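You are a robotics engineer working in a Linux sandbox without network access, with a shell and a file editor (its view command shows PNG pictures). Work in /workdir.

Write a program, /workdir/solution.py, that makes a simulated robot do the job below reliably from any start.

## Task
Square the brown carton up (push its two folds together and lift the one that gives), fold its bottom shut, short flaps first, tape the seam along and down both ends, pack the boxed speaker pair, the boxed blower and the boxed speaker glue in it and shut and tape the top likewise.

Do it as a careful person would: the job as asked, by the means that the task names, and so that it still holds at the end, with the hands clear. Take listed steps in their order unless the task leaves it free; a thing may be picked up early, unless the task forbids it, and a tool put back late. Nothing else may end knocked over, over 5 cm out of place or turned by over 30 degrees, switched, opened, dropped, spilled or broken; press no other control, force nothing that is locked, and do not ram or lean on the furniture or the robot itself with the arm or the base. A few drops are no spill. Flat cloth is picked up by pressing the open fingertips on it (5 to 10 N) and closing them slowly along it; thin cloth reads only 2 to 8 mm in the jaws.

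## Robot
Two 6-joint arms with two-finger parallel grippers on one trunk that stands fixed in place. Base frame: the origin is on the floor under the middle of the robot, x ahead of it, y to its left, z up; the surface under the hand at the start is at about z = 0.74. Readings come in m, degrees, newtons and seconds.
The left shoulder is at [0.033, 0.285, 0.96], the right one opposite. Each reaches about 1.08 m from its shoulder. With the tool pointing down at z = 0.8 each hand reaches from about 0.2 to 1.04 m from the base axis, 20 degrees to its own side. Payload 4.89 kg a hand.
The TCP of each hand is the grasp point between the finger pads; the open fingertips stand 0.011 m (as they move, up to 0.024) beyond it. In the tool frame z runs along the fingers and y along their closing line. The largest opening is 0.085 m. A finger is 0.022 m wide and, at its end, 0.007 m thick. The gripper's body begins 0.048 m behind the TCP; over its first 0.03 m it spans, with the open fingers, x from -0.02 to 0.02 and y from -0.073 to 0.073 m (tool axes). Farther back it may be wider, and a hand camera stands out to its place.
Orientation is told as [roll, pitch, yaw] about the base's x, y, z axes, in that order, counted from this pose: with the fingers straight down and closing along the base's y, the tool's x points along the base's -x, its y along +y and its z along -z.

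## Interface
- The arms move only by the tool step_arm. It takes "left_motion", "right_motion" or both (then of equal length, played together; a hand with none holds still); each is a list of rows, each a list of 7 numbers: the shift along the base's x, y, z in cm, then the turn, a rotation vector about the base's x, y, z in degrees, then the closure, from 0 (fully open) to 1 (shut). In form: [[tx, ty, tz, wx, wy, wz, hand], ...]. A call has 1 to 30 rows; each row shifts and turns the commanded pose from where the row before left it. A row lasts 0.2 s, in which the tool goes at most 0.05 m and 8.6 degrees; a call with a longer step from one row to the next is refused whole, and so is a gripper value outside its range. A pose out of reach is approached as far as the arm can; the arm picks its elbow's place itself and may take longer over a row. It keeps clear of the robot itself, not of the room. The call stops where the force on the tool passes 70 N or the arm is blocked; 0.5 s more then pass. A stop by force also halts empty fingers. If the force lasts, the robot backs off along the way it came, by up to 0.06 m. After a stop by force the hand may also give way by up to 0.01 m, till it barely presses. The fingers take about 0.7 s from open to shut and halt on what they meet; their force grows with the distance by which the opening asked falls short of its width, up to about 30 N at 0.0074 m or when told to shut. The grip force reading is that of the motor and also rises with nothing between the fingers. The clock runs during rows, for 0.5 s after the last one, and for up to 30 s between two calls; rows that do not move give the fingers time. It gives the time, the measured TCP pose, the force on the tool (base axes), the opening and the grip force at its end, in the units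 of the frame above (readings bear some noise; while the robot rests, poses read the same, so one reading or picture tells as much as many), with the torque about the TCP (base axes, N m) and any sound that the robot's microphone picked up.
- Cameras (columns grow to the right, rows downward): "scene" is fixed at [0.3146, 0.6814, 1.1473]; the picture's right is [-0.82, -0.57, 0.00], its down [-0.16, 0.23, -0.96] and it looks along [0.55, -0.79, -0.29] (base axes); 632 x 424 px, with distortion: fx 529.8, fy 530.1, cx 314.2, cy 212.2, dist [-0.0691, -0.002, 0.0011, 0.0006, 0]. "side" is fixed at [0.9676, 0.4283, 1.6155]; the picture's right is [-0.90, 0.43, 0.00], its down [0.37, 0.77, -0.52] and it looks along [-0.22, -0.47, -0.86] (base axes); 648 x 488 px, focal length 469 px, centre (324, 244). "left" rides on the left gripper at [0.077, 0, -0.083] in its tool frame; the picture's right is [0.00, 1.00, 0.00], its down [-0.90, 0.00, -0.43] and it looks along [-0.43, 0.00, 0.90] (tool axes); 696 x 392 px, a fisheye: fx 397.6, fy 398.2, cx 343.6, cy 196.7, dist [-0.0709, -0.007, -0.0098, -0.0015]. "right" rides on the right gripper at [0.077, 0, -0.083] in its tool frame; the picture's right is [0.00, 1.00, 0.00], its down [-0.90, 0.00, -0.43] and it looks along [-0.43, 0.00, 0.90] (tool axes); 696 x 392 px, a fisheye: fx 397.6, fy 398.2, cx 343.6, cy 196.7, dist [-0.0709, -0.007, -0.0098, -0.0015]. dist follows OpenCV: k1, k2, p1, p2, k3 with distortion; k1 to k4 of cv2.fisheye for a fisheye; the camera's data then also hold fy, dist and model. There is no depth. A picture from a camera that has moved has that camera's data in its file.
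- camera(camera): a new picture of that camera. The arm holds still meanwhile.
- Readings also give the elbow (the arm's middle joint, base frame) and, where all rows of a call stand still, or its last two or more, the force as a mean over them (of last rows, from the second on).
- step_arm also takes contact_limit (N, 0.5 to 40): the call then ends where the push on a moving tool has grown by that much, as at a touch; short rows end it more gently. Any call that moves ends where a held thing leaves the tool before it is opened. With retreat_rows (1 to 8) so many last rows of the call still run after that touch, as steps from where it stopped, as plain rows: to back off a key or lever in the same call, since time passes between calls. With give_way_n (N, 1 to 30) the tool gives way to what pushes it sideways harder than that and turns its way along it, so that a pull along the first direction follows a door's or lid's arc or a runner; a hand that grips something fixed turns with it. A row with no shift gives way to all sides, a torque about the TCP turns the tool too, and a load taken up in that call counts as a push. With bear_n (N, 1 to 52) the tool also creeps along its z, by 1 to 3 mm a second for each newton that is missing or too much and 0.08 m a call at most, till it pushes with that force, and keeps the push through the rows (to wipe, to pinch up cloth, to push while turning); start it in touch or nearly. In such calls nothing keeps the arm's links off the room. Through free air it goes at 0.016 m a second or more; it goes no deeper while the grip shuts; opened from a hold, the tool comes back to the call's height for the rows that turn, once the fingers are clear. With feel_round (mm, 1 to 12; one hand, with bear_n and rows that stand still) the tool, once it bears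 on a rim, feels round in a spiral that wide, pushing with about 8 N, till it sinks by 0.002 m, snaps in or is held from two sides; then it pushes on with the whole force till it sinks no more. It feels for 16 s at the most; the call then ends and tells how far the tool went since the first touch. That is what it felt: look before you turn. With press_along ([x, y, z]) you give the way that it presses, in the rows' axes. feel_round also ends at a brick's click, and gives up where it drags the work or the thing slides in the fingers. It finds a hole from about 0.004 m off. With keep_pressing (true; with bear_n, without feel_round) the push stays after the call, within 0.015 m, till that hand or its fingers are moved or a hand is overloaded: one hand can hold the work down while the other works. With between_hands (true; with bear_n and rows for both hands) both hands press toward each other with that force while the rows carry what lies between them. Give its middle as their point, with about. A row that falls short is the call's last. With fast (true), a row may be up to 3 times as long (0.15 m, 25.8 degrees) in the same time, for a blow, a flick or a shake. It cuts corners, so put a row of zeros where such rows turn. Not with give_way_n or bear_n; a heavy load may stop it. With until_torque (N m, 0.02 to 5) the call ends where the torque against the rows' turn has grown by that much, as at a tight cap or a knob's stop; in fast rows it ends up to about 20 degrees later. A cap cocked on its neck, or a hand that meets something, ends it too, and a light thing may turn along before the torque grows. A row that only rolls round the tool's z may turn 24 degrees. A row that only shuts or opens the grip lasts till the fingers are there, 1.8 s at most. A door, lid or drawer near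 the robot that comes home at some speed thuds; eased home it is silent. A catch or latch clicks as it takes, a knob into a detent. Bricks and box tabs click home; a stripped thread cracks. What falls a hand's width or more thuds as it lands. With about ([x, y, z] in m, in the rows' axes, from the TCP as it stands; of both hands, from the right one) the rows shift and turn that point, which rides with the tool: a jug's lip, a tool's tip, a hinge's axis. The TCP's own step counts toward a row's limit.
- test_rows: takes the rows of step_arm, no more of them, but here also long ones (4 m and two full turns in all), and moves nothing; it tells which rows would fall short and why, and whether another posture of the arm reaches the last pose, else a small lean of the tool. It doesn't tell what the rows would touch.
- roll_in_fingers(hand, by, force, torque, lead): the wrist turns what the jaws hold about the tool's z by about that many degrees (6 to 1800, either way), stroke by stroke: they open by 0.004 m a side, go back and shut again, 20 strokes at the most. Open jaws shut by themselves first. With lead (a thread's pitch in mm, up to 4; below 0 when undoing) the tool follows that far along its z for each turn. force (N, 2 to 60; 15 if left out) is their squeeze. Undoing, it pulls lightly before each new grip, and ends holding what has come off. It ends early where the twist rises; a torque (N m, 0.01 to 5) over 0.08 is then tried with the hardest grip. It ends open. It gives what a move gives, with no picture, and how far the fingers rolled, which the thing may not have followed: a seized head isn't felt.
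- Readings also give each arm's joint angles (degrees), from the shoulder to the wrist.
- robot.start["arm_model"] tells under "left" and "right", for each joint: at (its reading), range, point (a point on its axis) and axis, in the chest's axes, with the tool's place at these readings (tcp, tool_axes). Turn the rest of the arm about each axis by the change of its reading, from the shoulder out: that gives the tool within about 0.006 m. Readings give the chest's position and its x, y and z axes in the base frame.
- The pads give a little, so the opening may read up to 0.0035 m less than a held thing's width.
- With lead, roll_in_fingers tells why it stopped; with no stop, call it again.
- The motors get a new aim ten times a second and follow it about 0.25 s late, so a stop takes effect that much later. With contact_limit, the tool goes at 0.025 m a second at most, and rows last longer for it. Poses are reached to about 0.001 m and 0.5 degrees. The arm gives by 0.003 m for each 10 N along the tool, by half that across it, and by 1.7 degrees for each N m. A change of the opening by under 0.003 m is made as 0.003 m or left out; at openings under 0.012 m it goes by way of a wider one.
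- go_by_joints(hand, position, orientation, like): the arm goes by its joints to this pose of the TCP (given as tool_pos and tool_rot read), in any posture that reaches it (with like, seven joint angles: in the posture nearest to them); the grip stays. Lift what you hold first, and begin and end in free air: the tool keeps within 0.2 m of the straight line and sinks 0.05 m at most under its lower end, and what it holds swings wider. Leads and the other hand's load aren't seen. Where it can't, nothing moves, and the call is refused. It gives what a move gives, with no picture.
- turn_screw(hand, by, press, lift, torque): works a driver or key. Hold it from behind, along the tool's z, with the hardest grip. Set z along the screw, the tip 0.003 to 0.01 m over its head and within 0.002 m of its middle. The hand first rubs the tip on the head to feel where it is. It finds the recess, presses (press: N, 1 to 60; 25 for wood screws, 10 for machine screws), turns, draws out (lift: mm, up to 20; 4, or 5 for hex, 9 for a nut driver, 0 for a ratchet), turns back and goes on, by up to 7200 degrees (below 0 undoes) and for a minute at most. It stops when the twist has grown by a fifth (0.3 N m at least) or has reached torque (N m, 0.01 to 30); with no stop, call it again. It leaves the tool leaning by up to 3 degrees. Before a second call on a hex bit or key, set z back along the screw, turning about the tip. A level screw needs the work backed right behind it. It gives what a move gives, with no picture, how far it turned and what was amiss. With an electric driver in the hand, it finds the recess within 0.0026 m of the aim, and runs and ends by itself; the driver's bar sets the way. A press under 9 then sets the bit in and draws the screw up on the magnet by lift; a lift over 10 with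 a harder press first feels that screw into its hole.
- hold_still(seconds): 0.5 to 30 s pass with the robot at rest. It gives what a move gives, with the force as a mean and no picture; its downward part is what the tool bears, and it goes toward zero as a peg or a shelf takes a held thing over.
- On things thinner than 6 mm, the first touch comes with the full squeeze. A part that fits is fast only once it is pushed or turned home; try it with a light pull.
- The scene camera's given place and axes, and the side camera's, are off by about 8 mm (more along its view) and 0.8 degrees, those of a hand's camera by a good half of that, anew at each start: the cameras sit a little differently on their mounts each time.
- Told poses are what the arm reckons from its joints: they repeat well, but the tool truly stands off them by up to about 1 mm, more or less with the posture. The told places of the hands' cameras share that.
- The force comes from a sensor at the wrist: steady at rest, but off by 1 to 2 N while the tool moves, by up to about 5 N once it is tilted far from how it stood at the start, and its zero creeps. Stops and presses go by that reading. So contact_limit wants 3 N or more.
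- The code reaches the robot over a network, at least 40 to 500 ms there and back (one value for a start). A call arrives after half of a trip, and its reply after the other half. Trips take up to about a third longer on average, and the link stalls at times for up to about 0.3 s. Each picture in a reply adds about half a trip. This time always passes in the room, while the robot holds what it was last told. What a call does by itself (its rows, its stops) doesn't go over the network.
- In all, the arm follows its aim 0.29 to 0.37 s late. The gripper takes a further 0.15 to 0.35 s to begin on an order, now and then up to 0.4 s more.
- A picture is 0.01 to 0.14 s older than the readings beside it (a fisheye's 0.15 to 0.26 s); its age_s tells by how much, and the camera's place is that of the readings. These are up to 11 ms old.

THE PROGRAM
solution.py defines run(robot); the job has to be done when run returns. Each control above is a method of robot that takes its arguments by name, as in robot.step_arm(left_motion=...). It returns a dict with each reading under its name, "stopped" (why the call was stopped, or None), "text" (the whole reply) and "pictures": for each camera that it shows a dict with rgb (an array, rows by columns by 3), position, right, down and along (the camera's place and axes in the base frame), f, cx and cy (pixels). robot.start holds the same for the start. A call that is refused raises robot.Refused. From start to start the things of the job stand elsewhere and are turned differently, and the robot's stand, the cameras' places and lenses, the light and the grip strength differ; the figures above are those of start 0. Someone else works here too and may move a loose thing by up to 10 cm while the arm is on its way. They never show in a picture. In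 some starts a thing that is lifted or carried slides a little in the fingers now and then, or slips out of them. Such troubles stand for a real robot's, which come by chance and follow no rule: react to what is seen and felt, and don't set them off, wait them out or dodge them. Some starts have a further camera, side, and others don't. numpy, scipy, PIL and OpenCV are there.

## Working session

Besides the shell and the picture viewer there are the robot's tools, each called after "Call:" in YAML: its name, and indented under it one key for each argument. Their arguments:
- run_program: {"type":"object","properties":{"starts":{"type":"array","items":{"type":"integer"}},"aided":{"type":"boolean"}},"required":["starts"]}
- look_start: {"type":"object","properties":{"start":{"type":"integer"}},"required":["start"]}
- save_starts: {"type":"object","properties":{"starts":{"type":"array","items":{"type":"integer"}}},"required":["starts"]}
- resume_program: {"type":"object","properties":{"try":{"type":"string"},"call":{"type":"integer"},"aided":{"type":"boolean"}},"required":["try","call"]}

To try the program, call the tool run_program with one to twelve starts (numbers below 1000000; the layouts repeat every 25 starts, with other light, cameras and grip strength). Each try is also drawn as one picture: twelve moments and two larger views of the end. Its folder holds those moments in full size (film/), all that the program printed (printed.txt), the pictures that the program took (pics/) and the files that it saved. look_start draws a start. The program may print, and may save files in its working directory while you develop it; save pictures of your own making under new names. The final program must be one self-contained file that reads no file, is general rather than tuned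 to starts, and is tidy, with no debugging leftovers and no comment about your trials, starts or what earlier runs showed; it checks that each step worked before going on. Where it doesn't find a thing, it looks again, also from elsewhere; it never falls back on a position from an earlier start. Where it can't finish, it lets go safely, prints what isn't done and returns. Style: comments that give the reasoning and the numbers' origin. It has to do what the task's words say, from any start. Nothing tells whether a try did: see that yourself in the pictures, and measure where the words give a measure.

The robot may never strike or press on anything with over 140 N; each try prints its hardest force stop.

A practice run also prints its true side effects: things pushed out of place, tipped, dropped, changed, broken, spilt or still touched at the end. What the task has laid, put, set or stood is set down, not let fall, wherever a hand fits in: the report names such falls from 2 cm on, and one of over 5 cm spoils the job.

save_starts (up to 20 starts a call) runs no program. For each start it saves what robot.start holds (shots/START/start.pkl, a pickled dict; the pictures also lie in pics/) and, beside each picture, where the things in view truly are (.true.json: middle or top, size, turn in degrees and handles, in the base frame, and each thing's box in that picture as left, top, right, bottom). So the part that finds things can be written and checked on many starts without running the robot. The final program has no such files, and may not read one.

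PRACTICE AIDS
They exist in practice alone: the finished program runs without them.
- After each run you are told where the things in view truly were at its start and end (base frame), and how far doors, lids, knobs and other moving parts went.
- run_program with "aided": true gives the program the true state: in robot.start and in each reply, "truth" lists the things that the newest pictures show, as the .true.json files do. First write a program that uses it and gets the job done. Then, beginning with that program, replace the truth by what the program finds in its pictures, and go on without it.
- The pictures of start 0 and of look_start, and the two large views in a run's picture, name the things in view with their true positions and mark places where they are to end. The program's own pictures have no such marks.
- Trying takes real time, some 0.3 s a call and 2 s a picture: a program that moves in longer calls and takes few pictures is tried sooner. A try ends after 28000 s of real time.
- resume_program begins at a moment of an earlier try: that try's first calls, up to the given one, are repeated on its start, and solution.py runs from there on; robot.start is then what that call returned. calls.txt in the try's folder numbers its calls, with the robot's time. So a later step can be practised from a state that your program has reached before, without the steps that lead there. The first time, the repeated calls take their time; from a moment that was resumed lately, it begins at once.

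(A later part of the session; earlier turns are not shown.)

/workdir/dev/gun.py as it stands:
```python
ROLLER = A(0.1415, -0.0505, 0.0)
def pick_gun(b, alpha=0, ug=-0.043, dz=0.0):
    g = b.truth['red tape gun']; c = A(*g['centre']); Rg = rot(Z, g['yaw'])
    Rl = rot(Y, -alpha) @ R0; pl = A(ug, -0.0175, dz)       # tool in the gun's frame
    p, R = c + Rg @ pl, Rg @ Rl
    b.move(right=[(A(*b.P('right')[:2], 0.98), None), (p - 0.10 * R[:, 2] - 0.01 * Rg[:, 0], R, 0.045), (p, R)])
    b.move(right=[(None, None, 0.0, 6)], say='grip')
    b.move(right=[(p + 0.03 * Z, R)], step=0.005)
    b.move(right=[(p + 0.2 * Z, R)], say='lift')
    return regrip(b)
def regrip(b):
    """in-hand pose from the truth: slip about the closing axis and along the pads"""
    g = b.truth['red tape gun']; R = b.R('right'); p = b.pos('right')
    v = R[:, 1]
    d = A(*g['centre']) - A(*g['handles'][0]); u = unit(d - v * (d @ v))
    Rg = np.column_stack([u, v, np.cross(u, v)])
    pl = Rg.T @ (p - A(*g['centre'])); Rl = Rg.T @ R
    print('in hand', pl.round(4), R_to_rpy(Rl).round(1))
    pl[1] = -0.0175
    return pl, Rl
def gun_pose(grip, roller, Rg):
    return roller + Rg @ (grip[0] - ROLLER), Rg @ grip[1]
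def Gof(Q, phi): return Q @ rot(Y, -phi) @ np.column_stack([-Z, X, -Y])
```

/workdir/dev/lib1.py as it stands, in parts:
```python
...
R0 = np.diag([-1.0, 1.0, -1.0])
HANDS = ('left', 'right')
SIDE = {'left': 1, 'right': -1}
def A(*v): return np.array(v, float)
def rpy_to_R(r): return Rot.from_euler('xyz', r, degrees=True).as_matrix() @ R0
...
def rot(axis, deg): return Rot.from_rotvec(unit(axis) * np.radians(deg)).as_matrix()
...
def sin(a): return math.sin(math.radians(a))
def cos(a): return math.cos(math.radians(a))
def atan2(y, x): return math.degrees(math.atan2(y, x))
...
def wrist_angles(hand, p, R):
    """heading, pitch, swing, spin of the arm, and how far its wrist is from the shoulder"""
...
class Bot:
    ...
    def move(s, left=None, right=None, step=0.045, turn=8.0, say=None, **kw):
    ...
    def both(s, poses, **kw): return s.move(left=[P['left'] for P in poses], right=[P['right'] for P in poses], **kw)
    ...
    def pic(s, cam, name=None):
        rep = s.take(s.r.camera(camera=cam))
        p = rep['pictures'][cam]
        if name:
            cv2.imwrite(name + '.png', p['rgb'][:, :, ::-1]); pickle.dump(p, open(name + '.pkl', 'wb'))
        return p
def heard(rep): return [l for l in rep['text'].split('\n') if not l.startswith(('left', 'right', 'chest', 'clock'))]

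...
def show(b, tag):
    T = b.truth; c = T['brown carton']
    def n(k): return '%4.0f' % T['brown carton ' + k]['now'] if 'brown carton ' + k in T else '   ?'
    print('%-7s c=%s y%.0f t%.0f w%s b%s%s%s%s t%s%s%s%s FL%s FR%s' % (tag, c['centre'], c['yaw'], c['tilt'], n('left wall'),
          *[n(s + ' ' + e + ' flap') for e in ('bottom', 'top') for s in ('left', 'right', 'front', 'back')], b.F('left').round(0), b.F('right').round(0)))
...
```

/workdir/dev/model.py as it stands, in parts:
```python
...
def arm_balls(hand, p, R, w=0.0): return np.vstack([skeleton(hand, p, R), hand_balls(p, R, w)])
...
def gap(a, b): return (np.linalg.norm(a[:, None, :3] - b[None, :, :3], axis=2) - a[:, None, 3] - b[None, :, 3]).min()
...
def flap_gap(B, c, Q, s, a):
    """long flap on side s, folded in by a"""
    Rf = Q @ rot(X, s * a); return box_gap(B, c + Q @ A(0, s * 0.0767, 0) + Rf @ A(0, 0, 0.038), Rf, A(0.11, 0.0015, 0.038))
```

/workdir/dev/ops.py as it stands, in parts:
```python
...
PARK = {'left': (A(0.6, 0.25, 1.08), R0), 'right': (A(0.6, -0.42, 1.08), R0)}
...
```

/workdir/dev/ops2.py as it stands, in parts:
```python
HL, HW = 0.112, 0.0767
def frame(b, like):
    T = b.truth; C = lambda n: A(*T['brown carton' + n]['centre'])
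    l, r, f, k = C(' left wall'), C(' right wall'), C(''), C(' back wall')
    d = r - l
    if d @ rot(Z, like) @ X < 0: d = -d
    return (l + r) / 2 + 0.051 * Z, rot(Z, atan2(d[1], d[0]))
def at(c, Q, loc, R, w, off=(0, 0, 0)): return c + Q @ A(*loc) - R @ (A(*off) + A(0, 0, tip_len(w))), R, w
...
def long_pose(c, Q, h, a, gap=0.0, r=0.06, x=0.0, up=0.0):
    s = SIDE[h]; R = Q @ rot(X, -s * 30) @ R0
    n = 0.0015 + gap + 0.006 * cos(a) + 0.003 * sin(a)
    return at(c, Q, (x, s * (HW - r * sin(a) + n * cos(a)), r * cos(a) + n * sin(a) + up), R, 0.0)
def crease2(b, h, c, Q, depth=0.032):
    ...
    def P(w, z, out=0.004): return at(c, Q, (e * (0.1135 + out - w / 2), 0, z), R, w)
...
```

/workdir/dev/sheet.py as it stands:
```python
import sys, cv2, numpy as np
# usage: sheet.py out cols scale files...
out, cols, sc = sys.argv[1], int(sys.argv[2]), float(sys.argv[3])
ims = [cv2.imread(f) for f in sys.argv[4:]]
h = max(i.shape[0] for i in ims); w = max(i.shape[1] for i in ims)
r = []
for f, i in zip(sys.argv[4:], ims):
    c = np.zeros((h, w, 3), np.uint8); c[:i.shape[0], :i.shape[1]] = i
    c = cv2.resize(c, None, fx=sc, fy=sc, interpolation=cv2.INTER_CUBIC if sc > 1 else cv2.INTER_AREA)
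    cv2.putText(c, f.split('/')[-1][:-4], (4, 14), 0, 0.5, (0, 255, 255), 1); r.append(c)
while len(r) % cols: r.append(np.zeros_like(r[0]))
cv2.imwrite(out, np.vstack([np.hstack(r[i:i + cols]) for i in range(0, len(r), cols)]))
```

```bash
cd /workdir/dev && cat > e16.py <<'E'
def run(robot):
    b = Bot(robot)
    b.cmd = {h: v._replace(w=0.0) for h, v in b.cmd.items()}
    b.pic('side'); show(b, 'start')
    c, Q = frame(b, -20); print(c, atan2(Q[1, 0], Q[0, 0]))
    R = Q @ rot(X, 15) @ rot(Y, 10) @ rot(Z, -90) @ R0
    H = lambda z: at(c, Q, (0.066, -0.02, z), R, 0.0)
    b.move(right=[H(0.10), H(0.06)])
    b.move(right=[H(-0.004)], step=0.01); show(b, 'H')
    r = lambda a: 0.066 - 0.016 * min(1, a / 40)
    L = lambda a, **k: long_pose(c, Q, 'left', a, r=r(a), x=-0.01, **k)
    b.move(left=[L(0, gap=0.02, up=0.06), L(0, gap=0.015)])
    for a in (0, 10, 20, 30, 45, 60, 78):
        b.move(left=[L(max(0, a - 5)), L(a)], step=0.008); show(b, 'L%d' % a)
    b.pic('side', 'a')
    b.move(right=[H(0.02)], step=0.01); b.move(right=[H(0.11)]); show(b, 'Hup')
    Rr = lambda a, **k: long_pose(c, Q, 'right', a, r=r(a), x=0.02, **k)
    b.move(right=[Rr(0, gap=0.03, up=0.08), Rr(0, gap=0.015)])
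    for a in (0, 15, 30, 45, 60, 78):
        b.move(right=[Rr(max(0, a - 7)), Rr(a)], step=0.008); show(b, 'R%d' % a)
    b.move(left=[L(60), L(40), L(40, up=0.06)], right=[Rr(60), Rr(40), Rr(40, up=0.06)], step=0.015); show(b, 'rel')
    b.move(right=[PARK['right']])
    c, Q = frame(b, -20); print(c, atan2(Q[1, 0], Q[0, 0]))
    R = Q @ rot(Y, -25) @ R0
    HA = lambda z: at(c, Q, (-0.055, 0, z), R, 0.07, (0.011, 0, 0))
    b.move(left=[HA(0.10), HA(0.065)])
    for z in (0.02, 0.005, -0.002, -0.004):
        b.move(left=[HA(z)], step=0.008); show(b, 'z%.3f' % z)
    grip = pick_gun(b)
    b.move(right=[gun_pose(grip, c + Q @ A(0.17, -0.12, 0.0), Gof(Q, -5)), gun_pose(grip, c + Q @ A(0.15, 0, -0.03), Gof(Q, -5))])
    b.pic('side', 'b'); regrip(b); show(b, 'ready'); print(frame(b, -20))
E
cat lib1.py cam.py gun.py ops.py ops2.py e16.py > ../solution.py; tail -2 ../runs/032_start24/calls.txt
```

```text
110 229.9 s step_arm
111 230.0 s camera
```

Call:
resume_program:
  try: "032_start24"
  call: 111
  aided: true

```text
start 24: the program crashed; ended at 286 s after 33 calls; force stops 0; side effects: spares gun is still touched; picture: runs/033_start24/film.png
truly, at the start (base frame, m): brown carton middle [0.704, -0.16, 0.742], turned -90.0 degrees; boxed speaker pair middle [0.946, -0.048, 0.755], turned -102.0 degrees; brown carton inside top [0.659, -0.16, 0.818], turned -90.0 degrees; boxed blower middle [0.713, 0.082, 0.755], turned -160.0 degrees; boxed speaker glue middle [0.812, 0.091, 0.758], turned -96.0 degrees; brown carton right bottom flap middle [0.619, -0.345, 0.744], turned to -0.0 degrees (shut 90.0, open 0.0); brown carton back bottom flap middle [0.615, -0.31, 0.751], turned to 0.0 degrees (shut 90.0, open 0.0); brown carton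 back wall middle [0.704, -0.31, 0.751], turned to 178.0 degrees (shut 90.0, open 0.0); brown carton back top flap middle [0.793, -0.31, 0.751], turned to 0.0 degrees (shut 90.0, open 0.0); red tape gun middle [0.818, -0.589, 0.769], turned 13.0 degrees; brown carton front bottom flap middle [0.615, -0.16, 0.742], turned to 0.0 degrees (shut 90.0, open 0.0); brown carton left bottom flap middle [0.619, -0.125, 0.748], turned to 0.0 degrees (shut 90.0, open 0.0); brown carton left wall middle [0.704, -0.125, 0.748], turned to 2.0 degrees (shut 90.0, open 0.0); brown carton front top flap middle [0.793, -0.16, 0.742], turned to 0.0 degrees (shut 90.0, open 0.0); brown carton left top flap middle [0.789, -0.125, 0.748], turned to 0.0 degrees (shut 90.0, open 0.0)
truly, at the end (base frame, m): brown carton middle [0.727, -0.242, 0.866], turned 1.0 degrees; boxed speaker pair middle [0.946, -0.048, 0.755], turned -102.0 degrees; brown carton inside top [0.726, -0.165, 0.911], turned 1.0 degrees; boxed blower middle [0.713, 0.085, 0.755], turned -161.0 degrees; boxed speaker glue middle [0.812, 0.091, 0.758], turned -96.0 degrees; brown carton left bottom flap middle [0.655, -0.168, 0.91], turned to 95.0 degrees (shut 90.0, open 0.0); red tape gun middle [0.938, -0.379, 1.026], turned -23.0 degrees; brown carton left wall middle [0.617, -0.167, 0.866], turned to 87.4 degrees (shut 90.0, open 0.0); brown carton front bottom flap middle [0.727, -0.242, 0.955], turned to 0.4 degrees (shut 90.0, open 0.0); brown carton back bottom flap middle [0.731, -0.089, 0.955], turned to 0.8 degrees (shut 90.0, open 0.0); brown carton back wall middle [0.731, -0.088, 0.866], turned to 92.6 degrees (shut 90.0, open 0.0); brown carton right bottom flap middle [0.81, -0.162, 0.935], turned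 to 55.1 degrees (shut 90.0, open 0.0); brown carton left top flap middle [0.617, -0.167, 0.782], turned to -0.0 degrees (shut 90.0, open 0.0); brown carton right wall middle [0.841, -0.163, 0.866], turned to 87.4 degrees (shut 90.0, open 0.0); brown carton front top flap middle [0.727, -0.241, 0.778], turned to 1.9 degrees (shut 90.0, open 0.0); brown carton back top flap middle [0.731, -0.089, 0.778], turned to 0.6 degrees (shut 90.0, open 0.0)
truly, parts that move: brown carton right bottom flap turns from 90 (shut) to 0 (open) degrees: -0 at the start, -0 to 98.5 on the way, 55.1 at the end; brown carton back bottom flap turns from 90 (shut) to 0 (open) degrees: 0 at the start, 0 to 13.2 on the way, 0.8 at the end; brown carton back wall turns from 90 (shut) to 0 (open) degrees: 178 at the start, 90.5 to 178 on the way, 92.6 at the end; brown carton back top flap turns from 90 (shut) to 0 (open) degrees: 0 at the start, -0.3 to 0.7 on the way, 0.6 at the end; brown carton front bottom flap turns from 90 (shut) to 0 (open) degrees: 0 at the start, 0 to 8.1 on the way, 0.4 at the end; brown carton left bottom flap turns from 90 (shut) to 0 (open) degrees: 0 at the start, 0 to 168.8 on the way, 95 at the end; brown carton left wall turns from 90 (shut) to 0 (open) degrees: 2 at the start, 2 to 89.5 on the way, 87.4 at the end; brown carton front top flap turns from 90 (shut) to 0 (open) degrees: 0 at the start, 0 to 3.5 on the way, 1.9 at the end
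1.] FR[ 0. -1.  0.]
R15     c=[0.727, -0.241, 0.866] y1 t90 w  88 b  95  55   0   1 t  -0  -0   2  -0 FL[0. 0. 1.] FR[ 1. -1.  0.]
R30     c=[0.727, -0.241, 0.866] y1 t90 w  88 b  95  55   0   1 t  -0  -0   2  -0 FL[0. 0. 0.] FR[ 1. -1.  0.]
R45     c=[0.727, -0.241, 0.866] y1 t90 w  88 b  95  55   0   1 t  -0  -0   2  -0 FL[0. 0. 0.] FR[ 1. -1.  0.]
R60     c=[0.727, -0.24, 0.866] y1 t90 w  88 b  95  55   2   1 t  -0  -0   1   0 FL[0. 1. 1.] FR[-0. -2.  8.]
R78     c=[0.728, -0.241, 0.866] y1 t90 w  87 b  95  55   8   1 t  -0  -0   1   1 FL[0. 0. 1.] FR[-7. -2. 28.]
rel     c=[0.727, -0.242, 0.866] y1 t90 w  87 b  95  55   0   1 t  -0  -0   2   1 FL[0. 0. 0.] FR[ 1. -1.  0.]
[ 0.729 -0.165  0.917] 1.0230301886678363
z0.020  c=[0.727, -0.242, 0.866] y1 t90 w  87 b  95  55   0   1 t  -0  -0   2   1 FL[-0.  0.  1.] FR[-0.  0. -0.]
z0.005  c=[0.727, -0.242, 0.866] y1 t90 w  87 b  95  55   0   1 t  -0  -0   2   1 FL[-0. -0.  0.] FR[-0. -0.  0.]
z-0.002 c=[0.727, -0.242, 0.866] y1 t90 w  87 b  95  55   0   1 t  -0  -0   2   1 FL[-1.  0.  1.] FR[-0. -0.  0.]
z-0.004 c=[0.727, -0.242, 0.866] y1 t90 w  87 b  95  55   0   1 t  -0  -0   2   1 FL[-0.  0.  1.] FR[-0. -0.  0.]
grip t=278.7 stopped:  right p=[0.7788, -0.6157, 0.7689] r=[-0.2, 0.1, 13.0] F=[-0.5, -1.0, 0.3] w=0.0221 g=27
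lift t=282.1 stopped:  right p=[0.7787, -0.6158, 0.9681] r=[-0.1, 0.5, 13.1] F=[0.4, -0.5, -4.3] w=0.0221 g=27
in hand [-0.0557 -0.0181 -0.0067] [  0.  -34.1  -0. ]
SHORT right [ 0.929 -0.155  1.081] [ 0.8989 -0.3715  1.0689] [array([-4.482, 12.924, 34.935, 80.392]), np.float64(0.827)] []
Traceback (most recent call last):
  File "solution.py", line 333, in run
    b.move(right=[gun_pose(grip, c + Q @ A(0.17, -0.12, 0.0), Gof(Q, -5)), gun_pose(grip, c + Q @ A(0.15, 0, -0.03), Gof(Q, -5))])
    ~~~~~~^^^^^^^^^^^^^^^^^^^^^^^^^^^^^^^^^^^^^^^^^^^^^^^^^^^^^^^^^^^^^^^^^^^^^^^^^^^^^^^^^^^^^^^^^^^^^^^^^^^^^^^^^^^^^^^^^^^^^^^^
  File "solution.py", line 98, in move
    print('SHORT', h, t[j - 1].p.round(3), s.pos(h), [np.round(x, 3) for x in wrist_angles(h, *t[j - 1][:2])], heard(rep)); raise RuntimeError('short')
                                                                                                                            ^^^^^^^^^^^^^^^^^^^^^^^^^^^
RuntimeError: short
```

```bash
cd /workdir && head -13 runs/033_start24/printed.txt | cut -c1-140
```

```text
start   c=[0.71, -0.18, 0.866] y-18 t90 w  89 b  95  50   0   0 t   0   ?   1   0 FL[-0.  0. -0.] FR[-1. -1.  0.]
[ 0.7355 -0.1075  0.917 ] -17.94940299291388
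H       c=[0.71, -0.181, 0.867] y-18 t90 w  89 b  95  95   0   0 t   0  -0   1   0 FL[-1. -0. -0.] FR[ 0. -0.  4.]
L0      c=[0.711, -0.181, 0.866] y-18 t90 w  88 b  95  96   0   0 t   0  -0   1   0 FL[-0.  0.  1.] FR[ 0. -0.  4.]
L10     c=[0.71, -0.182, 0.866] y-18 t90 w  88 b  95  96   0   6 t   0  -0   1   0 FL[1. 2. 6.] FR[-1. -1.  4.]
L20     c=[0.71, -0.182, 0.866] y-18 t90 w  88 b  95  96   0  13 t   0  -0   1   0 FL[ 1.  3. 12.] FR[-1. -2.  4.]
L30     c=[0.713, -0.199, 0.866] y-12 t90 w  87 b  95  95   0   9 t   0  -0   2  -0 FL[-1.  4.  3.] FR[ 0. -2.  4.]
L45     c=[0.717, -0.214, 0.866] y-7 t90 w  87 b  95  95   0   7 t   0  -0   3  -0 FL[-0.  3.  3.] FR[ 0. -2.  3.]
L60     c=[0.722, -0.228, 0.866] y-3 t90 w  87 b  95  95   0   5 t   0  -0   4  -0 FL[0. 3. 2.] FR[ 1. -2.  3.]
L78     c=[0.729, -0.239, 0.866] y1 t90 w  87 b  95  95   0   3 t   0  -0   3  -0 FL[-0.  3.  2.] FR[ 1. -2.  2.]
Hup     c=[0.727, -0.241, 0.866] y1 t90 w  88 b  95  55   0   1 t  -0  -0   2  -0 FL[0. 1. 1.] FR[ 1. -0.  0.]
R0      c=[0.727, -0.241, 0.866] y1 t90 w  88 b  95  55   0   1 t  -0  -0   2  -0 FL[0. 0. 1.] FR[ 0. -1.  0.]
R15     c=[0.727, -0.241, 0.866] y1 t90 w  88 b  95  55   0   1 t  -0  -0   2  -0 FL[0. 0. 1.] FR[ 1. -1.  0.]
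```

```bash
cat > /tmp/s4.py <<'E'
exec(open('/workdir/dev/model.py').read()); exec(open('/workdir/dev/ops2.py').read())
import itertools
c=A(0.77,-0.11,0.917);Q=rot(Z,-20);res=[]
for hl,hs,hy,fx,fo,fn,fs in itertools.product((5,15),(90,-90),(-0.015,-0.03),(0.05,0.08),(25,40),(15,30),(0,90,-90)):
    H=at(c,Q,(0.08,hy,-0.004),Q@rot(X,hl)@rot(Z,hs)@R0,0.055); BH=arm_balls('right',*H); dh=wrist_angles('right',*H[:2])[1]
    g=1;d=0;f=min(flap_gap(BH,c,Q,-1,0),flap_gap(BH,c,Q,1,0),flap_gap(BH,c,Q,1,40),flap_gap(BH,c,Q,1,72))
    for a in (0,40,72):
        R=Q@rot(X,-fo)@rot(Y,-fn)@rot(Z,fs)@R0; r=0.058;n=0.008
        F=at(c,Q,(fx,HW-r*sin(a)+n*cos(a),r*cos(a)+n*sin(a)),R,0); g=min(g,gap(arm_balls('left',*F),BH)); d=max(d,wrist_angles('left',*F[:2])[1])
    if d<0.79 and dh<0.795: res.append((round(min(g,2*f),3),round(g,3),round(f,3),round(dh,3),round(d,3),hl,hs,hy,fx,fo,fn,fs))
res.sort(reverse=True)
[print(tuple(float(v) for v in r)) for r in res[:14]]
E
python3 /tmp/s4.py
```

```text
(0.022, 0.043, 0.011, 0.722, 0.775, 5.0, 90.0, -0.03, 0.08, 40.0, 15.0, -90.0)
(0.022, 0.043, 0.011, 0.722, 0.715, 5.0, 90.0, -0.03, 0.08, 40.0, 30.0, -90.0)
(0.022, 0.034, 0.011, 0.722, 0.685, 5.0, 90.0, -0.03, 0.05, 40.0, 30.0, 0.0)
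(0.022, 0.033, 0.011, 0.722, 0.746, 5.0, 90.0, -0.03, 0.05, 40.0, 15.0, 90.0)
(0.022, 0.033, 0.011, 0.722, 0.746, 5.0, 90.0, -0.03, 0.05, 40.0, 15.0, -90.0)
(0.022, 0.032, 0.011, 0.722, 0.685, 5.0, 90.0, -0.03, 0.05, 40.0, 30.0, 90.0)
(0.022, 0.032, 0.011, 0.722, 0.685, 5.0, 90.0, -0.03, 0.05, 40.0, 30.0, -90.0)
(0.022, 0.031, 0.011, 0.722, 0.696, 5.0, 90.0, -0.03, 0.05, 25.0, 30.0, 90.0)
(0.022, 0.031, 0.011, 0.722, 0.696, 5.0, 90.0, -0.03, 0.05, 25.0, 30.0, -90.0)
(0.022, 0.03, 0.011, 0.722, 0.715, 5.0, 90.0, -0.03, 0.08, 40.0, 30.0, 90.0)
(0.022, 0.028, 0.011, 0.722, 0.775, 5.0, 90.0, -0.03, 0.08, 40.0, 15.0, 90.0)
(0.022, 0.026, 0.011, 0.722, 0.759, 5.0, 90.0, -0.03, 0.05, 25.0, 15.0, -90.0)
(0.022, 0.026, 0.011, 0.722, 0.725, 5.0, 90.0, -0.03, 0.08, 25.0, 30.0, -90.0)
(0.022, 0.025, 0.011, 0.722, 0.746, 5.0, 90.0, -0.03, 0.05, 40.0, 15.0, 0.0)
```

```bash
cd /workdir/dev && python3 - <<'E'
import json,glob
print([min(t['foot_top_z'][0] for f in glob.glob('../shots/%d/pics/*.true.json'%i) for t in json.load(open(f))['things'] if 'foot_top_z' in t) for i in range(25)])
E
cat > e16.py <<'E'
def run(robot):
    b = Bot(robot)
    b.cmd = {h: v._replace(w=0.0) for h, v in b.cmd.items()}
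    b.pic('side'); show(b, 'start')
    c, Q = frame(b, -20); print(c, atan2(Q[1, 0], Q[0, 0]))
    R = Q @ rot(X, 5) @ rot(Z, 90) @ R0
    H = lambda z: at(c, Q, (0.081, -0.02, z), R, 0.052)
    b.move(right=[H(0.10), H(0.06)])
    b.move(right=[H(0.0)], step=0.01); show(b, 'H')
    z = 0.0
    for i in range(4):
        if b.F('right')[2] > 15: break
        z -= min(0.004, (19 - b.F('right')[2]) / 3000); b.move(right=[H(z)], step=0.002); show(b, 'H%.3f' % z)
    def LP(h, a, gap=0.0, up=0.0, r=0.06, x=0.06):
        s = SIDE[h]; R = Q @ rot(X, -s * 30) @ rot(Y, -20 if s > 0 else 0) @ R0
        n = 0.0015 + gap + 0.006 * cos(a) + 0.006 * sin(a)
        return at(c, Q, (x, s * (HW - r * sin(a) + n * cos(a)), r * cos(a) + n * sin(a) + up), R, 0.0)
    L = lambda a, **k: LP('left', a, **k)
    b.move(left=[L(0, gap=0.02, up=0.06), L(0, gap=0.015)])
    for a in (0, 15, 30, 45, 60, 76):
        b.move(left=[L(max(0, a - 7)), L(a)], step=0.008); show(b, 'L%d' % a)
    b.pic('side', 'a')
    b.move(right=[H(0.02)], step=0.01); b.move(right=[H(0.11)]); show(b, 'Hup')
    b.move(left=[L(60), L(40), L(30)], step=0.015); show(b, 'rel')
    c, Q = frame(b, -20)
    L = lambda a, **k: LP('left', a, x=0.01, **k)
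    Rr = lambda a, **k: LP('right', a, x=0.0, **k)
    b.move(right=[Rr(0, gap=0.03, up=0.08), Rr(0, gap=0.015)], left=[L(30, gap=0.01), L(33)])
    for al, a in ((33, 0), (43, 15), (52, 30), (60, 45), (70, 62), (82, 82)):
        b.move(left=[L(al)], right=[Rr(a)], step=0.008); show(b, 'R%d' % a)
    b.move(left=[L(60), L(40), L(40, up=0.06)], right=[Rr(60), Rr(40), Rr(40, up=0.06)], step=0.015); show(b, 'rel')
    b.move(right=[PARK['right']])
    c, Q = frame(b, -20); print(c, atan2(Q[1, 0], Q[0, 0]))
    R = Q @ rot(Y, -25) @ R0
    HA = lambda z: at(c, Q, (-0.055, 0, z), R, 0.07, (0.011, 0, 0))
    b.move(left=[HA(0.10), HA(0.065)])
    for z in (0.02, 0.005, -0.002, -0.004):
        b.move(left=[HA(z)], step=0.008); show(b, 'z%.3f' % z)
    grip = pick_gun(b)
    b.move(right=[gun_pose(grip, c + Q @ A(0.15, -0.14, 0.0), Gof(Q, -5)), gun_pose(grip, c + Q @ A(0.145, 0, -0.03), Gof(Q, -5))])
    b.pic('side', 'b'); regrip(b); show(b, 'ready'); print(frame(b, -20))
E
cat lib1.py cam.py gun.py ops.py ops2.py e16.py > ../solution.py
```

```text
[0.74, 0.74, 0.74, 0.74, 0.74, 0.74, 0.74, 0.74, 0.74, 0.74, 0.74, 0.74, 0.74, 0.74, 0.74, 0.74, 0.74, 0.74, 0.74, 0.74, 0.74, 0.74, 0.74, 0.74, 0.74]
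```

Call:
resume_program:
  try: "032_start24"
  call: 111
  aided: true

```text
start 24: the program crashed; ended at 292 s after 35 calls; force stops 0; side effects: spares gun is still touched; picture: runs/034_start24/film.png
truly, at the start (base frame, m): brown carton middle [0.704, -0.16, 0.742], turned -90.0 degrees; boxed speaker pair middle [0.946, -0.048, 0.755], turned -102.0 degrees; brown carton inside top [0.659, -0.16, 0.818], turned -90.0 degrees; boxed blower middle [0.713, 0.082, 0.755], turned -160.0 degrees; boxed speaker glue middle [0.812, 0.091, 0.758], turned -96.0 degrees; brown carton right bottom flap middle [0.619, -0.345, 0.744], turned to -0.0 degrees (shut 90.0, open 0.0); brown carton back bottom flap middle [0.615, -0.31, 0.751], turned to 0.0 degrees (shut 90.0, open 0.0); brown carton back wall middle [0.704, -0.31, 0.751], turned to 178.0 degrees (shut 90.0, open 0.0); brown carton back top flap middle [0.793, -0.31, 0.751], turned to 0.0 degrees (shut 90.0, open 0.0); red tape gun middle [0.818, -0.589, 0.769], turned 13.0 degrees; brown carton front bottom flap middle [0.615, -0.16, 0.742], turned to 0.0 degrees (shut 90.0, open 0.0); brown carton left bottom flap middle [0.619, -0.125, 0.748], turned to 0.0 degrees (shut 90.0, open 0.0); brown carton left wall middle [0.704, -0.125, 0.748], turned to 2.0 degrees (shut 90.0, open 0.0); brown carton front top flap middle [0.793, -0.16, 0.742], turned to 0.0 degrees (shut 90.0, open 0.0); brown carton left top flap middle [0.789, -0.125, 0.748], turned to 0.0 degrees (shut 90.0, open 0.0)
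truly, at the end (base frame, m): brown carton middle [0.717, -0.333, 0.866], turned -2.0 degrees; boxed speaker pair middle [0.946, -0.048, 0.755], turned -102.0 degrees; brown carton inside top [0.72, -0.257, 0.911], turned -2.0 degrees; boxed blower middle [0.713, 0.085, 0.755], turned -161.0 degrees; boxed speaker glue middle [0.812, 0.091, 0.758], turned -96.0 degrees; brown carton left bottom flap middle [0.649, -0.256, 0.91], turned to 94.6 degrees (shut 90.0, open 0.0); red tape gun middle [0.916, -0.463, 1.027], turned -27.0 degrees; brown carton left wall middle [0.611, -0.253, 0.866], turned to 87.6 degrees (shut 90.0, open 0.0); brown carton front bottom flap middle [0.717, -0.333, 0.955], turned to 0.3 degrees (shut 90.0, open 0.0); brown carton back bottom flap middle [0.729, -0.181, 0.955], turned to 1.2 degrees (shut 90.0, open 0.0); brown carton back wall middle [0.729, -0.18, 0.866], turned to 92.4 degrees (shut 90.0, open 0.0); brown carton right bottom flap middle [0.806, -0.259, 0.938], turned to 50.0 degrees (shut 90.0, open 0.0); brown carton left top flap middle [0.611, -0.252, 0.781], turned to 0.0 degrees (shut 90.0, open 0.0); brown carton front top flap middle [0.717, -0.328, 0.778], turned to 7.4 degrees (shut 90.0, open 0.0); brown carton right wall middle [0.835, -0.26, 0.866], turned to 87.6 degrees (shut 90.0, open 0.0); brown carton back top flap middle [0.729, -0.18, 0.778], turned to 0.9 degrees (shut 90.0, open 0.0)
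truly, parts that move: brown carton right bottom flap turns from 90 (shut) to 0 (open) degrees: -0 at the start, -0 to 65.7 on the way, 50 at the end; brown carton back bottom flap turns from 90 (shut) to 0 (open) degrees: 0 at the start, 0 to 12.4 on the way, 1.2 at the end; brown carton back wall turns from 90 (shut) to 0 (open) degrees: 178 at the start, 87.5 to 178 on the way, 92.4 at the end; brown carton back top flap turns from 90 (shut) to 0 (open) degrees: 0 at the start, -11.7 to 3.4 on the way, 0.9 at the end; brown carton front bottom flap turns from 90 (shut) to 0 (open) degrees: 0 at the start, 0 to 7.1 on the way, 0.3 at the end; brown carton left bottom flap turns from 90 (shut) to 0 (open) degrees: 0 at the start, 0 to 95.2 on the way, 94.6 at the end; brown carton left wall turns from 90 (shut) to 0 (open) degrees: 2 at the start, 2 to 92.5 on the way, 87.6 at the end; brown carton front top flap turns from 90 (shut) to 0 (open) degrees: 0 at the start, 0 to 18.9 on the way, 7.4 at the end
21, -0.309, 0.866] y1 t90 w  88 b  95  50   0   1 t   0   1   7   1 FL[-0.  0.  1.] FR[ 1. -1.  1.]
R30     c=[0.72, -0.317, 0.866] y0 t90 w  88 b  95  50   0   1 t   0   1   7   1 FL[-0.  0.  1.] FR[ 1. -0.  0.]
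R45     c=[0.719, -0.322, 0.866] y-1 t90 w  88 b  95  50   0   1 t   0   1   7   1 FL[-0.  1.  1.] FR[ 1. -1.  1.]
R62     c=[0.718, -0.328, 0.866] y-1 t90 w  88 b  95  50   0   1 t   0   1   7   1 FL[-0.  0.  1.] FR[ 1. -1.  0.]
R82     c=[0.717, -0.333, 0.866] y-2 t90 w  88 b  95  50   0   1 t   0   1   7   1 FL[-0.  0.  1.] FR[ 1. -0.  0.]
rel     c=[0.717, -0.333, 0.866] y-2 t90 w  88 b  95  50   0   1 t   0   1   7   1 FL[-0.  0.  1.] FR[ 1. -1.  0.]
[ 0.723  -0.2565  0.917 ] -1.7899106082460714
z0.020  c=[0.717, -0.333, 0.866] y-2 t90 w  88 b  95  50   0   1 t   0   1   7   1 FL[-0.  0.  0.] FR[ 0. -1. -0.]
z0.005  c=[0.717, -0.333, 0.866] y-2 t90 w  88 b  95  50   0   1 t   0   1   7   1 FL[-0. -0.  1.] FR[ 0. -1. -0.]
z-0.002 c=[0.717, -0.333, 0.866] y-2 t90 w  88 b  95  50   0   1 t   0   1   7   1 FL[-0. -0.  0.] FR[-0. -1. -0.]
z-0.004 c=[0.717, -0.333, 0.866] y-2 t90 w  88 b  95  50   0   1 t   0   1   7   1 FL[-0. -0.  0.] FR[ 0. -1.  0.]
grip t=284.6 stopped:  right p=[0.7798, -0.6153, 0.7695] r=[0.0, 0.0, 12.8] F=[-0.7, -0.4, 0.4] w=0.0221 g=27
lift t=288.2 stopped:  right p=[0.7797, -0.6151, 0.9692] r=[0.0, 0.4, 12.9] F=[0.0, -0.7, -3.8] w=0.0221 g=27
in hand [-0.0552 -0.0177 -0.0064] [ -0.  -35.6   0. ]
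SHORT right [ 0.918 -0.256  1.08 ] [ 0.8801 -0.4537  1.0721] [array([-11.12 ,  17.434,  37.385,  74.573]), np.float64(0.813)] []
Traceback (most recent call last):
  File "solution.py", line 343, in run
    b.move(right=[gun_pose(grip, c + Q @ A(0.15, -0.14, 0.0), Gof(Q, -5)), gun_pose(grip, c + Q @ A(0.145, 0, -0.03), Gof(Q, -5))])
    ~~~~~~^^^^^^^^^^^^^^^^^^^^^^^^^^^^^^^^^^^^^^^^^^^^^^^^^^^^^^^^^^^^^^^^^^^^^^^^^^^^^^^^^^^^^^^^^^^^^^^^^^^^^^^^^^^^^^^^^^^^^^^^^
  File "solution.py", line 98, in move
    print('SHORT', h, t[j - 1].p.round(3), s.pos(h), [np.round(x, 3) for x in wrist_angles(h, *t[j - 1][:2])], heard(rep)); raise RuntimeError('short')
                                                                                                                            ^^^^^^^^^^^^^^^^^^^^^^^^^^^
RuntimeError: short
```

```bash
cd /workdir && head -16 runs/034_start24/printed.txt | cut -c1-140; python3 dev/sheet.py tmp/w.png 3 0.7 runs/034_start24/a.png runs/034_start24/film/0[3-7]*
```

```text
start   c=[0.71, -0.18, 0.866] y-18 t90 w  89 b  95  50   0   0 t   0   ?   1   0 FL[-0.  0. -0.] FR[-1. -1.  0.]
[ 0.7355 -0.1075  0.917 ] -17.94940299291388
H       c=[0.721, -0.185, 0.867] y-17 t90 w  89 b  95  62   0   0 t   0  -0   0   0 FL[-0.  0. -0.] FR[-1. -2.  9.]
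H-0.003 c=[0.721, -0.185, 0.867] y-17 t90 w  88 b  95  63   0   0 t   0  -0   0   1 FL[-0.  0.  0.] FR[-0. -2. 14.]
H-0.005 c=[0.721, -0.185, 0.867] y-17 t90 w  88 b  95  64   0   0 t   0  -0   0   1 FL[0. 0. 0.] FR[-0. -1. 15.]
L0      c=[0.721, -0.186, 0.867] y-16 t90 w  88 b  95  64   0   1 t   0  -0   0   1 FL[0. 1. 1.] FR[-0. -1. 15.]
L15     c=[0.723, -0.188, 0.869] y-17 t90 w  92 b  95  64   0   9 t   0  -0   2   0 FL[0. 8. 2.] FR[ 0. -8. 16.]
L30     c=[0.722, -0.198, 0.87] y-16 t90 w  92 b  95  65   0  12 t   0  -0   8  -2 FL[-1. 12.  7.] FR[  1. -12.  14.]
L45     c=[0.719, -0.209, 0.868] y-16 t89 w  92 b  95  65   0  12 t   0  -0  16  -8 FL[ 1. 16. 14.] FR[ -3. -13.  12.]
L60     c=[0.72, -0.219, 0.867] y-14 t89 w  92 b  95  65   0  12 t   0   2  18  -7 FL[ 1. 23. 22.] FR[ -4. -14.  11.]
L76     c=[0.724, -0.233, 0.865] y-10 t89 w  92 b  95  66   0  12 t   0   2  19 -12 FL[ 2. 28. 27.] FR[ -7. -18.  10.]
STOP stopped in row 3 (right hand): the held thing left the tool; the commanded pose is now the measured one
Hup     c=[0.73, -0.266, 0.866] y-2 t90 w  88 b  95  50   0   1 t   0   1   7  -2 FL[0. 1. 1.] FR[ 0. -0. -0.]
rel     c=[0.73, -0.266, 0.866] y-2 t90 w  88 b  95  50   0   1 t   0   1   7  -2 FL[ 0. -0.  1.] FR[ 0. -0. -0.]
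R0      c=[0.724, -0.295, 0.866] y2 t90 w  87 b  95  50   7   1 t   0   1   6   3 FL[-0. 13.  0.] FR[ -7. -18.  32.]
R15     c=[0.721, -0.309, 0.866] y1 t90 w  88 b  95  50   0   1 t   0   1   7   1 FL[-0.  0.  1.] FR[ 1. -1.  1.]
```

View /workdir/tmp/w.png

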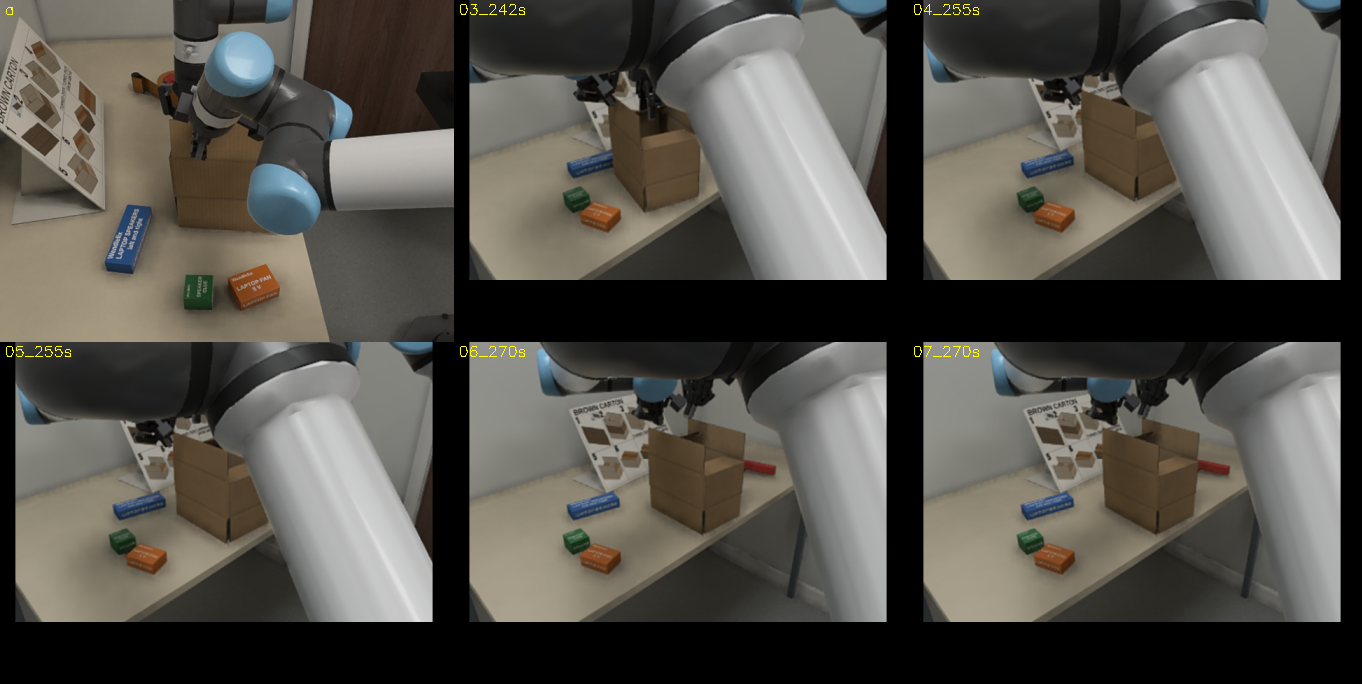

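```bash
cd /workdir/dev && cat >> ops2.py <<'E'
def LP(c, Q, h, a, gap=0.0, up=0.0, r=0.058, x=0.0):
    s = SIDE[h]; R = Q @ rot(X, -s * 35) @ R0
    n = 0.0015 + gap + 0.006 * cos(a) + 0.003 * sin(a)
    return at(c, Q, (x, s * (HW - r * sin(a) + n * cos(a)), r * cos(a) + n * sin(a) + up), R, 0.0)
def long_both(b, c, Q):
    L = lambda a, **k: {h: LP(c, Q, h, a, **k) for h in HANDS}
    b.both([L(0, gap=0.03, up=0.07), L(0, gap=0.015)])
    for a in (0, 20, 40, 60, 75):
        b.both([L(max(0, a - 10)), L(a)], step=0.008); show(b, 'L%d' % a)
    b.both([L(60), L(45), L(35), L(35, up=0.07)], step=0.015); show(b, 'rel')
def hold_a(b, c, Q):
    R = Q @ rot(Y, -25) @ R0
    HA = lambda z: at(c, Q, (-0.055, 0, z), R, 0.07, (0.011, 0, 0))
    b.move(left=[HA(0.10), HA(0.07)])
    for z in (0.02, 0.003, -0.002, -0.004):
        b.move(left=[HA(z)], step=0.008); show(b, 'z%.3f' % z)
E
cat > e16.py <<'E'
def run(robot):
    b = Bot(robot)
    b.cmd = {h: v._replace(w=0.0) for h, v in b.cmd.items()}
    b.pic('side'); show(b, 'start')
    c, Q = frame(b, -20); print(c, atan2(Q[1, 0], Q[0, 0]))
    crease2(b, 'right', c, Q)
    c, Q = frame(b, -20); print(c, atan2(Q[1, 0], Q[0, 0]))
    long_both(b, c, Q)
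    b.move(right=[PARK['right']])
    c, Q = frame(b, -20); print(c, atan2(Q[1, 0], Q[0, 0]))
    hold_a(b, c, Q)
    grip = pick_gun(b)
    b.move(right=[gun_pose(grip, c + Q @ A(0.15, -0.14, 0.0), Gof(Q, -5)), gun_pose(grip, c + Q @ A(0.145, 0, -0.03), Gof(Q, -5))])
    b.pic('side', 'b'); regrip(b); show(b, 'ready'); print(frame(b, -20))
E
cat lib1.py cam.py gun.py ops.py ops2.py e16.py > ../solution.py
```

```text
(no output)
```

Call:
resume_program:
  try: "032_start24"
  call: 111
  aided: true

```text
start 24: the program ran to its end; ended at 285 s after 27 calls; force stops 0; side effects: spares carton back bottom is still touched; spares carton front bottom is still touched; spares gun is still touched; picture: runs/035_start24/film.png
truly, at the start (base frame, m): brown carton middle [0.704, -0.16, 0.742], turned -90.0 degrees; boxed speaker pair middle [0.946, -0.048, 0.755], turned -102.0 degrees; brown carton inside top [0.659, -0.16, 0.818], turned -90.0 degrees; boxed blower middle [0.713, 0.082, 0.755], turned -160.0 degrees; boxed speaker glue middle [0.812, 0.091, 0.758], turned -96.0 degrees; brown carton right bottom flap middle [0.619, -0.345, 0.744], turned to -0.0 degrees (shut 90.0, open 0.0); brown carton back bottom flap middle [0.615, -0.31, 0.751], turned to 0.0 degrees (shut 90.0, open 0.0); brown carton back wall middle [0.704, -0.31, 0.751], turned to 178.0 degrees (shut 90.0, open 0.0); brown carton back top flap middle [0.793, -0.31, 0.751], turned to 0.0 degrees (shut 90.0, open 0.0); red tape gun middle [0.818, -0.589, 0.769], turned 13.0 degrees; brown carton front bottom flap middle [0.615, -0.16, 0.742], turned to 0.0 degrees (shut 90.0, open 0.0); brown carton left bottom flap middle [0.619, -0.125, 0.748], turned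 to 0.0 degrees (shut 90.0, open 0.0); brown carton left wall middle [0.704, -0.125, 0.748], turned to 2.0 degrees (shut 90.0, open 0.0); brown carton front top flap middle [0.793, -0.16, 0.742], turned to 0.0 degrees (shut 90.0, open 0.0); brown carton left top flap middle [0.789, -0.125, 0.748], turned to 0.0 degrees (shut 90.0, open 0.0)
truly, at the end (base frame, m): brown carton middle [0.717, -0.174, 0.866], turned -14.0 degrees; boxed speaker pair middle [0.946, -0.048, 0.755], turned -102.0 degrees; brown carton inside top [0.736, -0.099, 0.911], turned -14.0 degrees; boxed blower middle [0.713, 0.085, 0.755], turned -161.0 degrees; boxed speaker glue middle [0.812, 0.091, 0.758], turned -96.0 degrees; brown carton left bottom flap middle [0.667, -0.083, 0.91], turned to 94.8 degrees (shut 90.0, open 0.0); brown carton front bottom flap middle [0.726, -0.137, 0.92], turned to 85.8 degrees (shut 90.0, open 0.0); brown carton back bottom flap middle [0.752, -0.063, 0.921], turned to 84.1 degrees (shut 90.0, open 0.0); red tape gun middle [0.937, -0.164, 1.024], turned 164.0 degrees; brown carton left wall middle [0.63, -0.072, 0.866], turned to 87.4 degrees (shut 90.0, open 0.0); brown carton back wall middle [0.761, -0.026, 0.866], turned to 92.6 degrees (shut 90.0, open 0.0); brown carton right bottom flap middle [0.811, -0.117, 0.91], turned to 94.4 degrees (shut 90.0, open 0.0); brown carton left top flap middle [0.63, -0.073, 0.781], turned to 0.0 degrees (shut 90.0, open 0.0); brown carton right wall middle [0.847, -0.128, 0.866], turned to 87.4 degrees (shut 90.0, open 0.0); brown carton front top flap middle [0.717, -0.174, 0.778], turned to 0.4 degrees (shut 90.0, open 0.0); brown carton back top flap middle [0.76, -0.03, 0.778], turned to 5.3 degrees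 (shut 90.0, open 0.0)
truly, parts that move: brown carton right bottom flap turns from 90 (shut) to 0 (open) degrees: -0 at the start, -0 to 167.6 on the way, 94.4 at the end; brown carton back bottom flap turns from 90 (shut) to 0 (open) degrees: 0 at the start, 0 to 84.1 on the way, 84.1 at the end; brown carton back wall turns from 90 (shut) to 0 (open) degrees: 178 at the start, 91.1 to 178 on the way, 92.6 at the end; brown carton back top flap turns from 90 (shut) to 0 (open) degrees: 0 at the start, 0 to 5.3 on the way, 5.3 at the end; brown carton front bottom flap turns from 90 (shut) to 0 (open) degrees: 0 at the start, -0.8 to 85.8 on the way, 85.8 at the end; brown carton left bottom flap turns from 90 (shut) to 0 (open) degrees: 0 at the start, 0 to 95.2 on the way, 94.8 at the end; brown carton left wall turns from 90 (shut) to 0 (open) degrees: 2 at the start, 2 to 88.9 on the way, 87.4 at the end; brown carton front top flap turns from 90 (shut) to 0 (open) degrees: 0 at the start, 0 to 0.9 on the way, 0.4 at the end
] FR[-1. -1.  0.]
[ 0.7355 -0.1075  0.917 ] -17.94940299291388
down    c=[0.71, -0.18, 0.866] y-18 t90 w  89 b  95 126  -0   0 t   0  -0   1   0 FL[-0. -0.  0.] FR[ 0. -1.  4.]
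w0.030  c=[0.71, -0.184, 0.866] y-17 t90 w  89 b  95 138  -1   0 t   0  -0   1   0 FL[-0. -0. -0.] FR[-1. -0.  1.]
w0.010  c=[0.71, -0.186, 0.867] y-16 t90 w  89 b  95 168  -1   0 t   0  -0   1   0 FL[-0.  0.  0.] FR[-0. -1. -1.]
w0.010  c=[0.71, -0.186, 0.867] y-16 t90 w  89 b  95 168  -1   0 t   0  -0   1   0 FL[-0.  0.  0.] FR[-0. -1. -0.]
up      c=[0.714, -0.188, 0.866] y-15 t90 w  88 b  95  95  -1   0 t   0  -0   1   0 FL[-0.  0.  0.] FR[ 0. -1. -1.]
[ 0.736  -0.1145  0.917 ] -15.277561232075744
L0      c=[0.714, -0.188, 0.866] y-15 t90 w  88 b  95  94  -0   0 t   0  -0   1   0 FL[0. 1. 1.] FR[ 1. -1. -0.]
L20     c=[0.715, -0.188, 0.867] y-15 t90 w  88 b  95  94  14  14 t   0  -0   1   0 FL[2. 7. 0.] FR[-1. -7. -0.]
L40     c=[0.715, -0.187, 0.866] y-15 t90 w  88 b  95  94  31  33 t   0  -0   1   0 FL[2. 7. 1.] FR[-0. -7.  1.]
L60     c=[0.715, -0.187, 0.866] y-15 t90 w  88 b  95  94  52  52 t   0  -0   1   0 FL[2. 5. 4.] FR[-2. -6.  3.]
L75     c=[0.715, -0.187, 0.866] y-15 t90 w  88 b  95  94  68  68 t   0  -0   1   0 FL[0. 4. 6.] FR[ 1. -5.  5.]
rel     c=[0.714, -0.187, 0.866] y-15 t90 w  88 b  95  94  32  32 t   0  -0   1   0 FL[0. 0. 0.] FR[ 1. -0. -1.]
[ 0.7365 -0.113   0.917 ] -14.470294100065885
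z0.020  c=[0.717, -0.174, 0.866] y-14 t90 w  87 b  95  94  50  66 t   0  -0   1   5 FL[-0. -1. 10.] FR[ 0. -1.  0.]
z0.003  c=[0.717, -0.174, 0.866] y-14 t90 w  87 b  95  94  72  77 t   0  -0   1   5 FL[ 1. -1. 13.] FR[ 0. -0. -0.]
z-0.002 c=[0.717, -0.174, 0.866] y-14 t90 w  87 b  95  94  80  81 t   0  -0   1   5 FL[ 2. -2. 13.] FR[ 0. -1. -0.]
z-0.004 c=[0.717, -0.174, 0.867] y-14 t90 w  87 b  95  94  83  83 t   0  -0   1   5 FL[ 3. -2. 13.] FR[ 0. -1.  0.]
grip t=276.1 stopped:  right p=[0.7794, -0.6161, 0.7696] r=[-0.1, 0.1, 13.1] F=[-0.2, -1.0, -0.2] w=0.0221 g=26
lift t=279.5 stopped:  right p=[0.7796, -0.6161, 0.969] r=[0.0, 0.4, 13.2] F=[0.4, -0.8, -4.6] w=0.0221 g=27
in hand [-0.0555 -0.0184 -0.0063] [  0.  -34.9   0. ]
in hand [-0.0564 -0.0162 -0.0059] [ -0.  -34.5   0. ]
ready   c=[0.717, -0.174, 0.866] y-14 t90 w  87 b  95  94  86  84 t   0  -0   0   5 FL[ 1. -3. 10.] FR[ 1. -0. -4.]
(array([ 0.7385, -0.1   ,  0.917 ]), array([[ 0.96827732,  0.24987802,  0.        ],
       [-0.24987802,  0.96827732,  0.        ],
       [ 0.        ,  0.        ,  1.        ]]))
```

```bash
cd /workdir/dev && cat > e17.py <<'E'
def run(robot):
    b = Bot(robot)
    b.pic('side')
    c = A(0.7385, -0.1, 0.917); Q = rot(Z, -14.4)
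    grip = (A(-0.0555, -0.0175, -0.006), rpy_to_R([0, -34.8, 0]))
    b.cmd['left'] = b.cmd['left']._replace(w=0.07)
    def st(tag, rep):
        T = b.truth
        print(tag, 'F', (Q.T @ b.F('right')).round(1), 'FL', (Q.T @ b.F('left')).round(0), T['brown carton']['centre'], T['brown carton front bottom flap']['now'], T['brown carton back bottom flap']['now'], heard(rep))
    def go(x, z, phi, **kw):
        st('%.3f %.3f %d' % (x, z, phi), b.move(right=[gun_pose(grip, c + Q @ A(x, 0, z), Gof(Q, phi))], **kw))
    st('L', b.move(left=[(b.P('left') - 0.006 * Z,)], step=0.002))
    go(0.14, -0.06, -5)
    for x in (0.126, 0.122, 0.119): go(x, -0.06, -5, step=0.003)
    for z in (-0.03, -0.003): go(x, z, -5, step=0.005)
    go(0.117, 0.007, -5, step=0.004)
    go(0.11, 0.011, -5, step=0.004)
    go(0.01, 0.011, -5, step=0.008)
    b.move(left=[(b.P('left') + 0.015 * Z,)], step=0.005)
    b.move(left=[(b.P('left') + 0.03 * Z,)], step=0.015)
    R = Q @ rot(X, -45) @ rot(Z, 90) @ R0
    HB = lambda z, y=0.062: at(c, Q, (0.01, y, z), R, 0.07, (-0.011, 0, 0))
    b.move(left=[(b.P('left') + Q @ A(0, 0.16, 0.02),), HB(0.05, 0.12), HB(0.012)])
    for z in (0.003, 0.0, -0.002): st('HB', b.move(left=[HB(z)], step=0.003))
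    b.pic('side', 'a')
    for x, phi in ((-0.02, 20), (-0.05, 45), (-0.085, 62)): go(x, 0.011, phi, step=0.008, turn=6)
    for x, z in ((-0.105, 0.011), (-0.112, 0.009), (-0.117, 0.004), (-0.119, -0.005), (-0.119, -0.02), (-0.119, -0.04), (-0.119, -0.058)):
        go(x, z, 62, step=0.004)
    b.pic('side', 'b'); b.pic('scene', 'bs')
    for phi in (52, 46, 42, 38, 34): go(-0.119, -0.058, phi, turn=3)
    b.pic('side', 'c')
    go(-0.17, -0.058, 40, step=0.01)
    b.pic('side', 'd'); b.pic('scene', 'ds')
E
cat lib1.py cam.py gun.py ops.py ops2.py e17.py > ../solution.py; tail -1 ../runs/035_start24/calls.txt
```

```text
138 284.8 s camera
```

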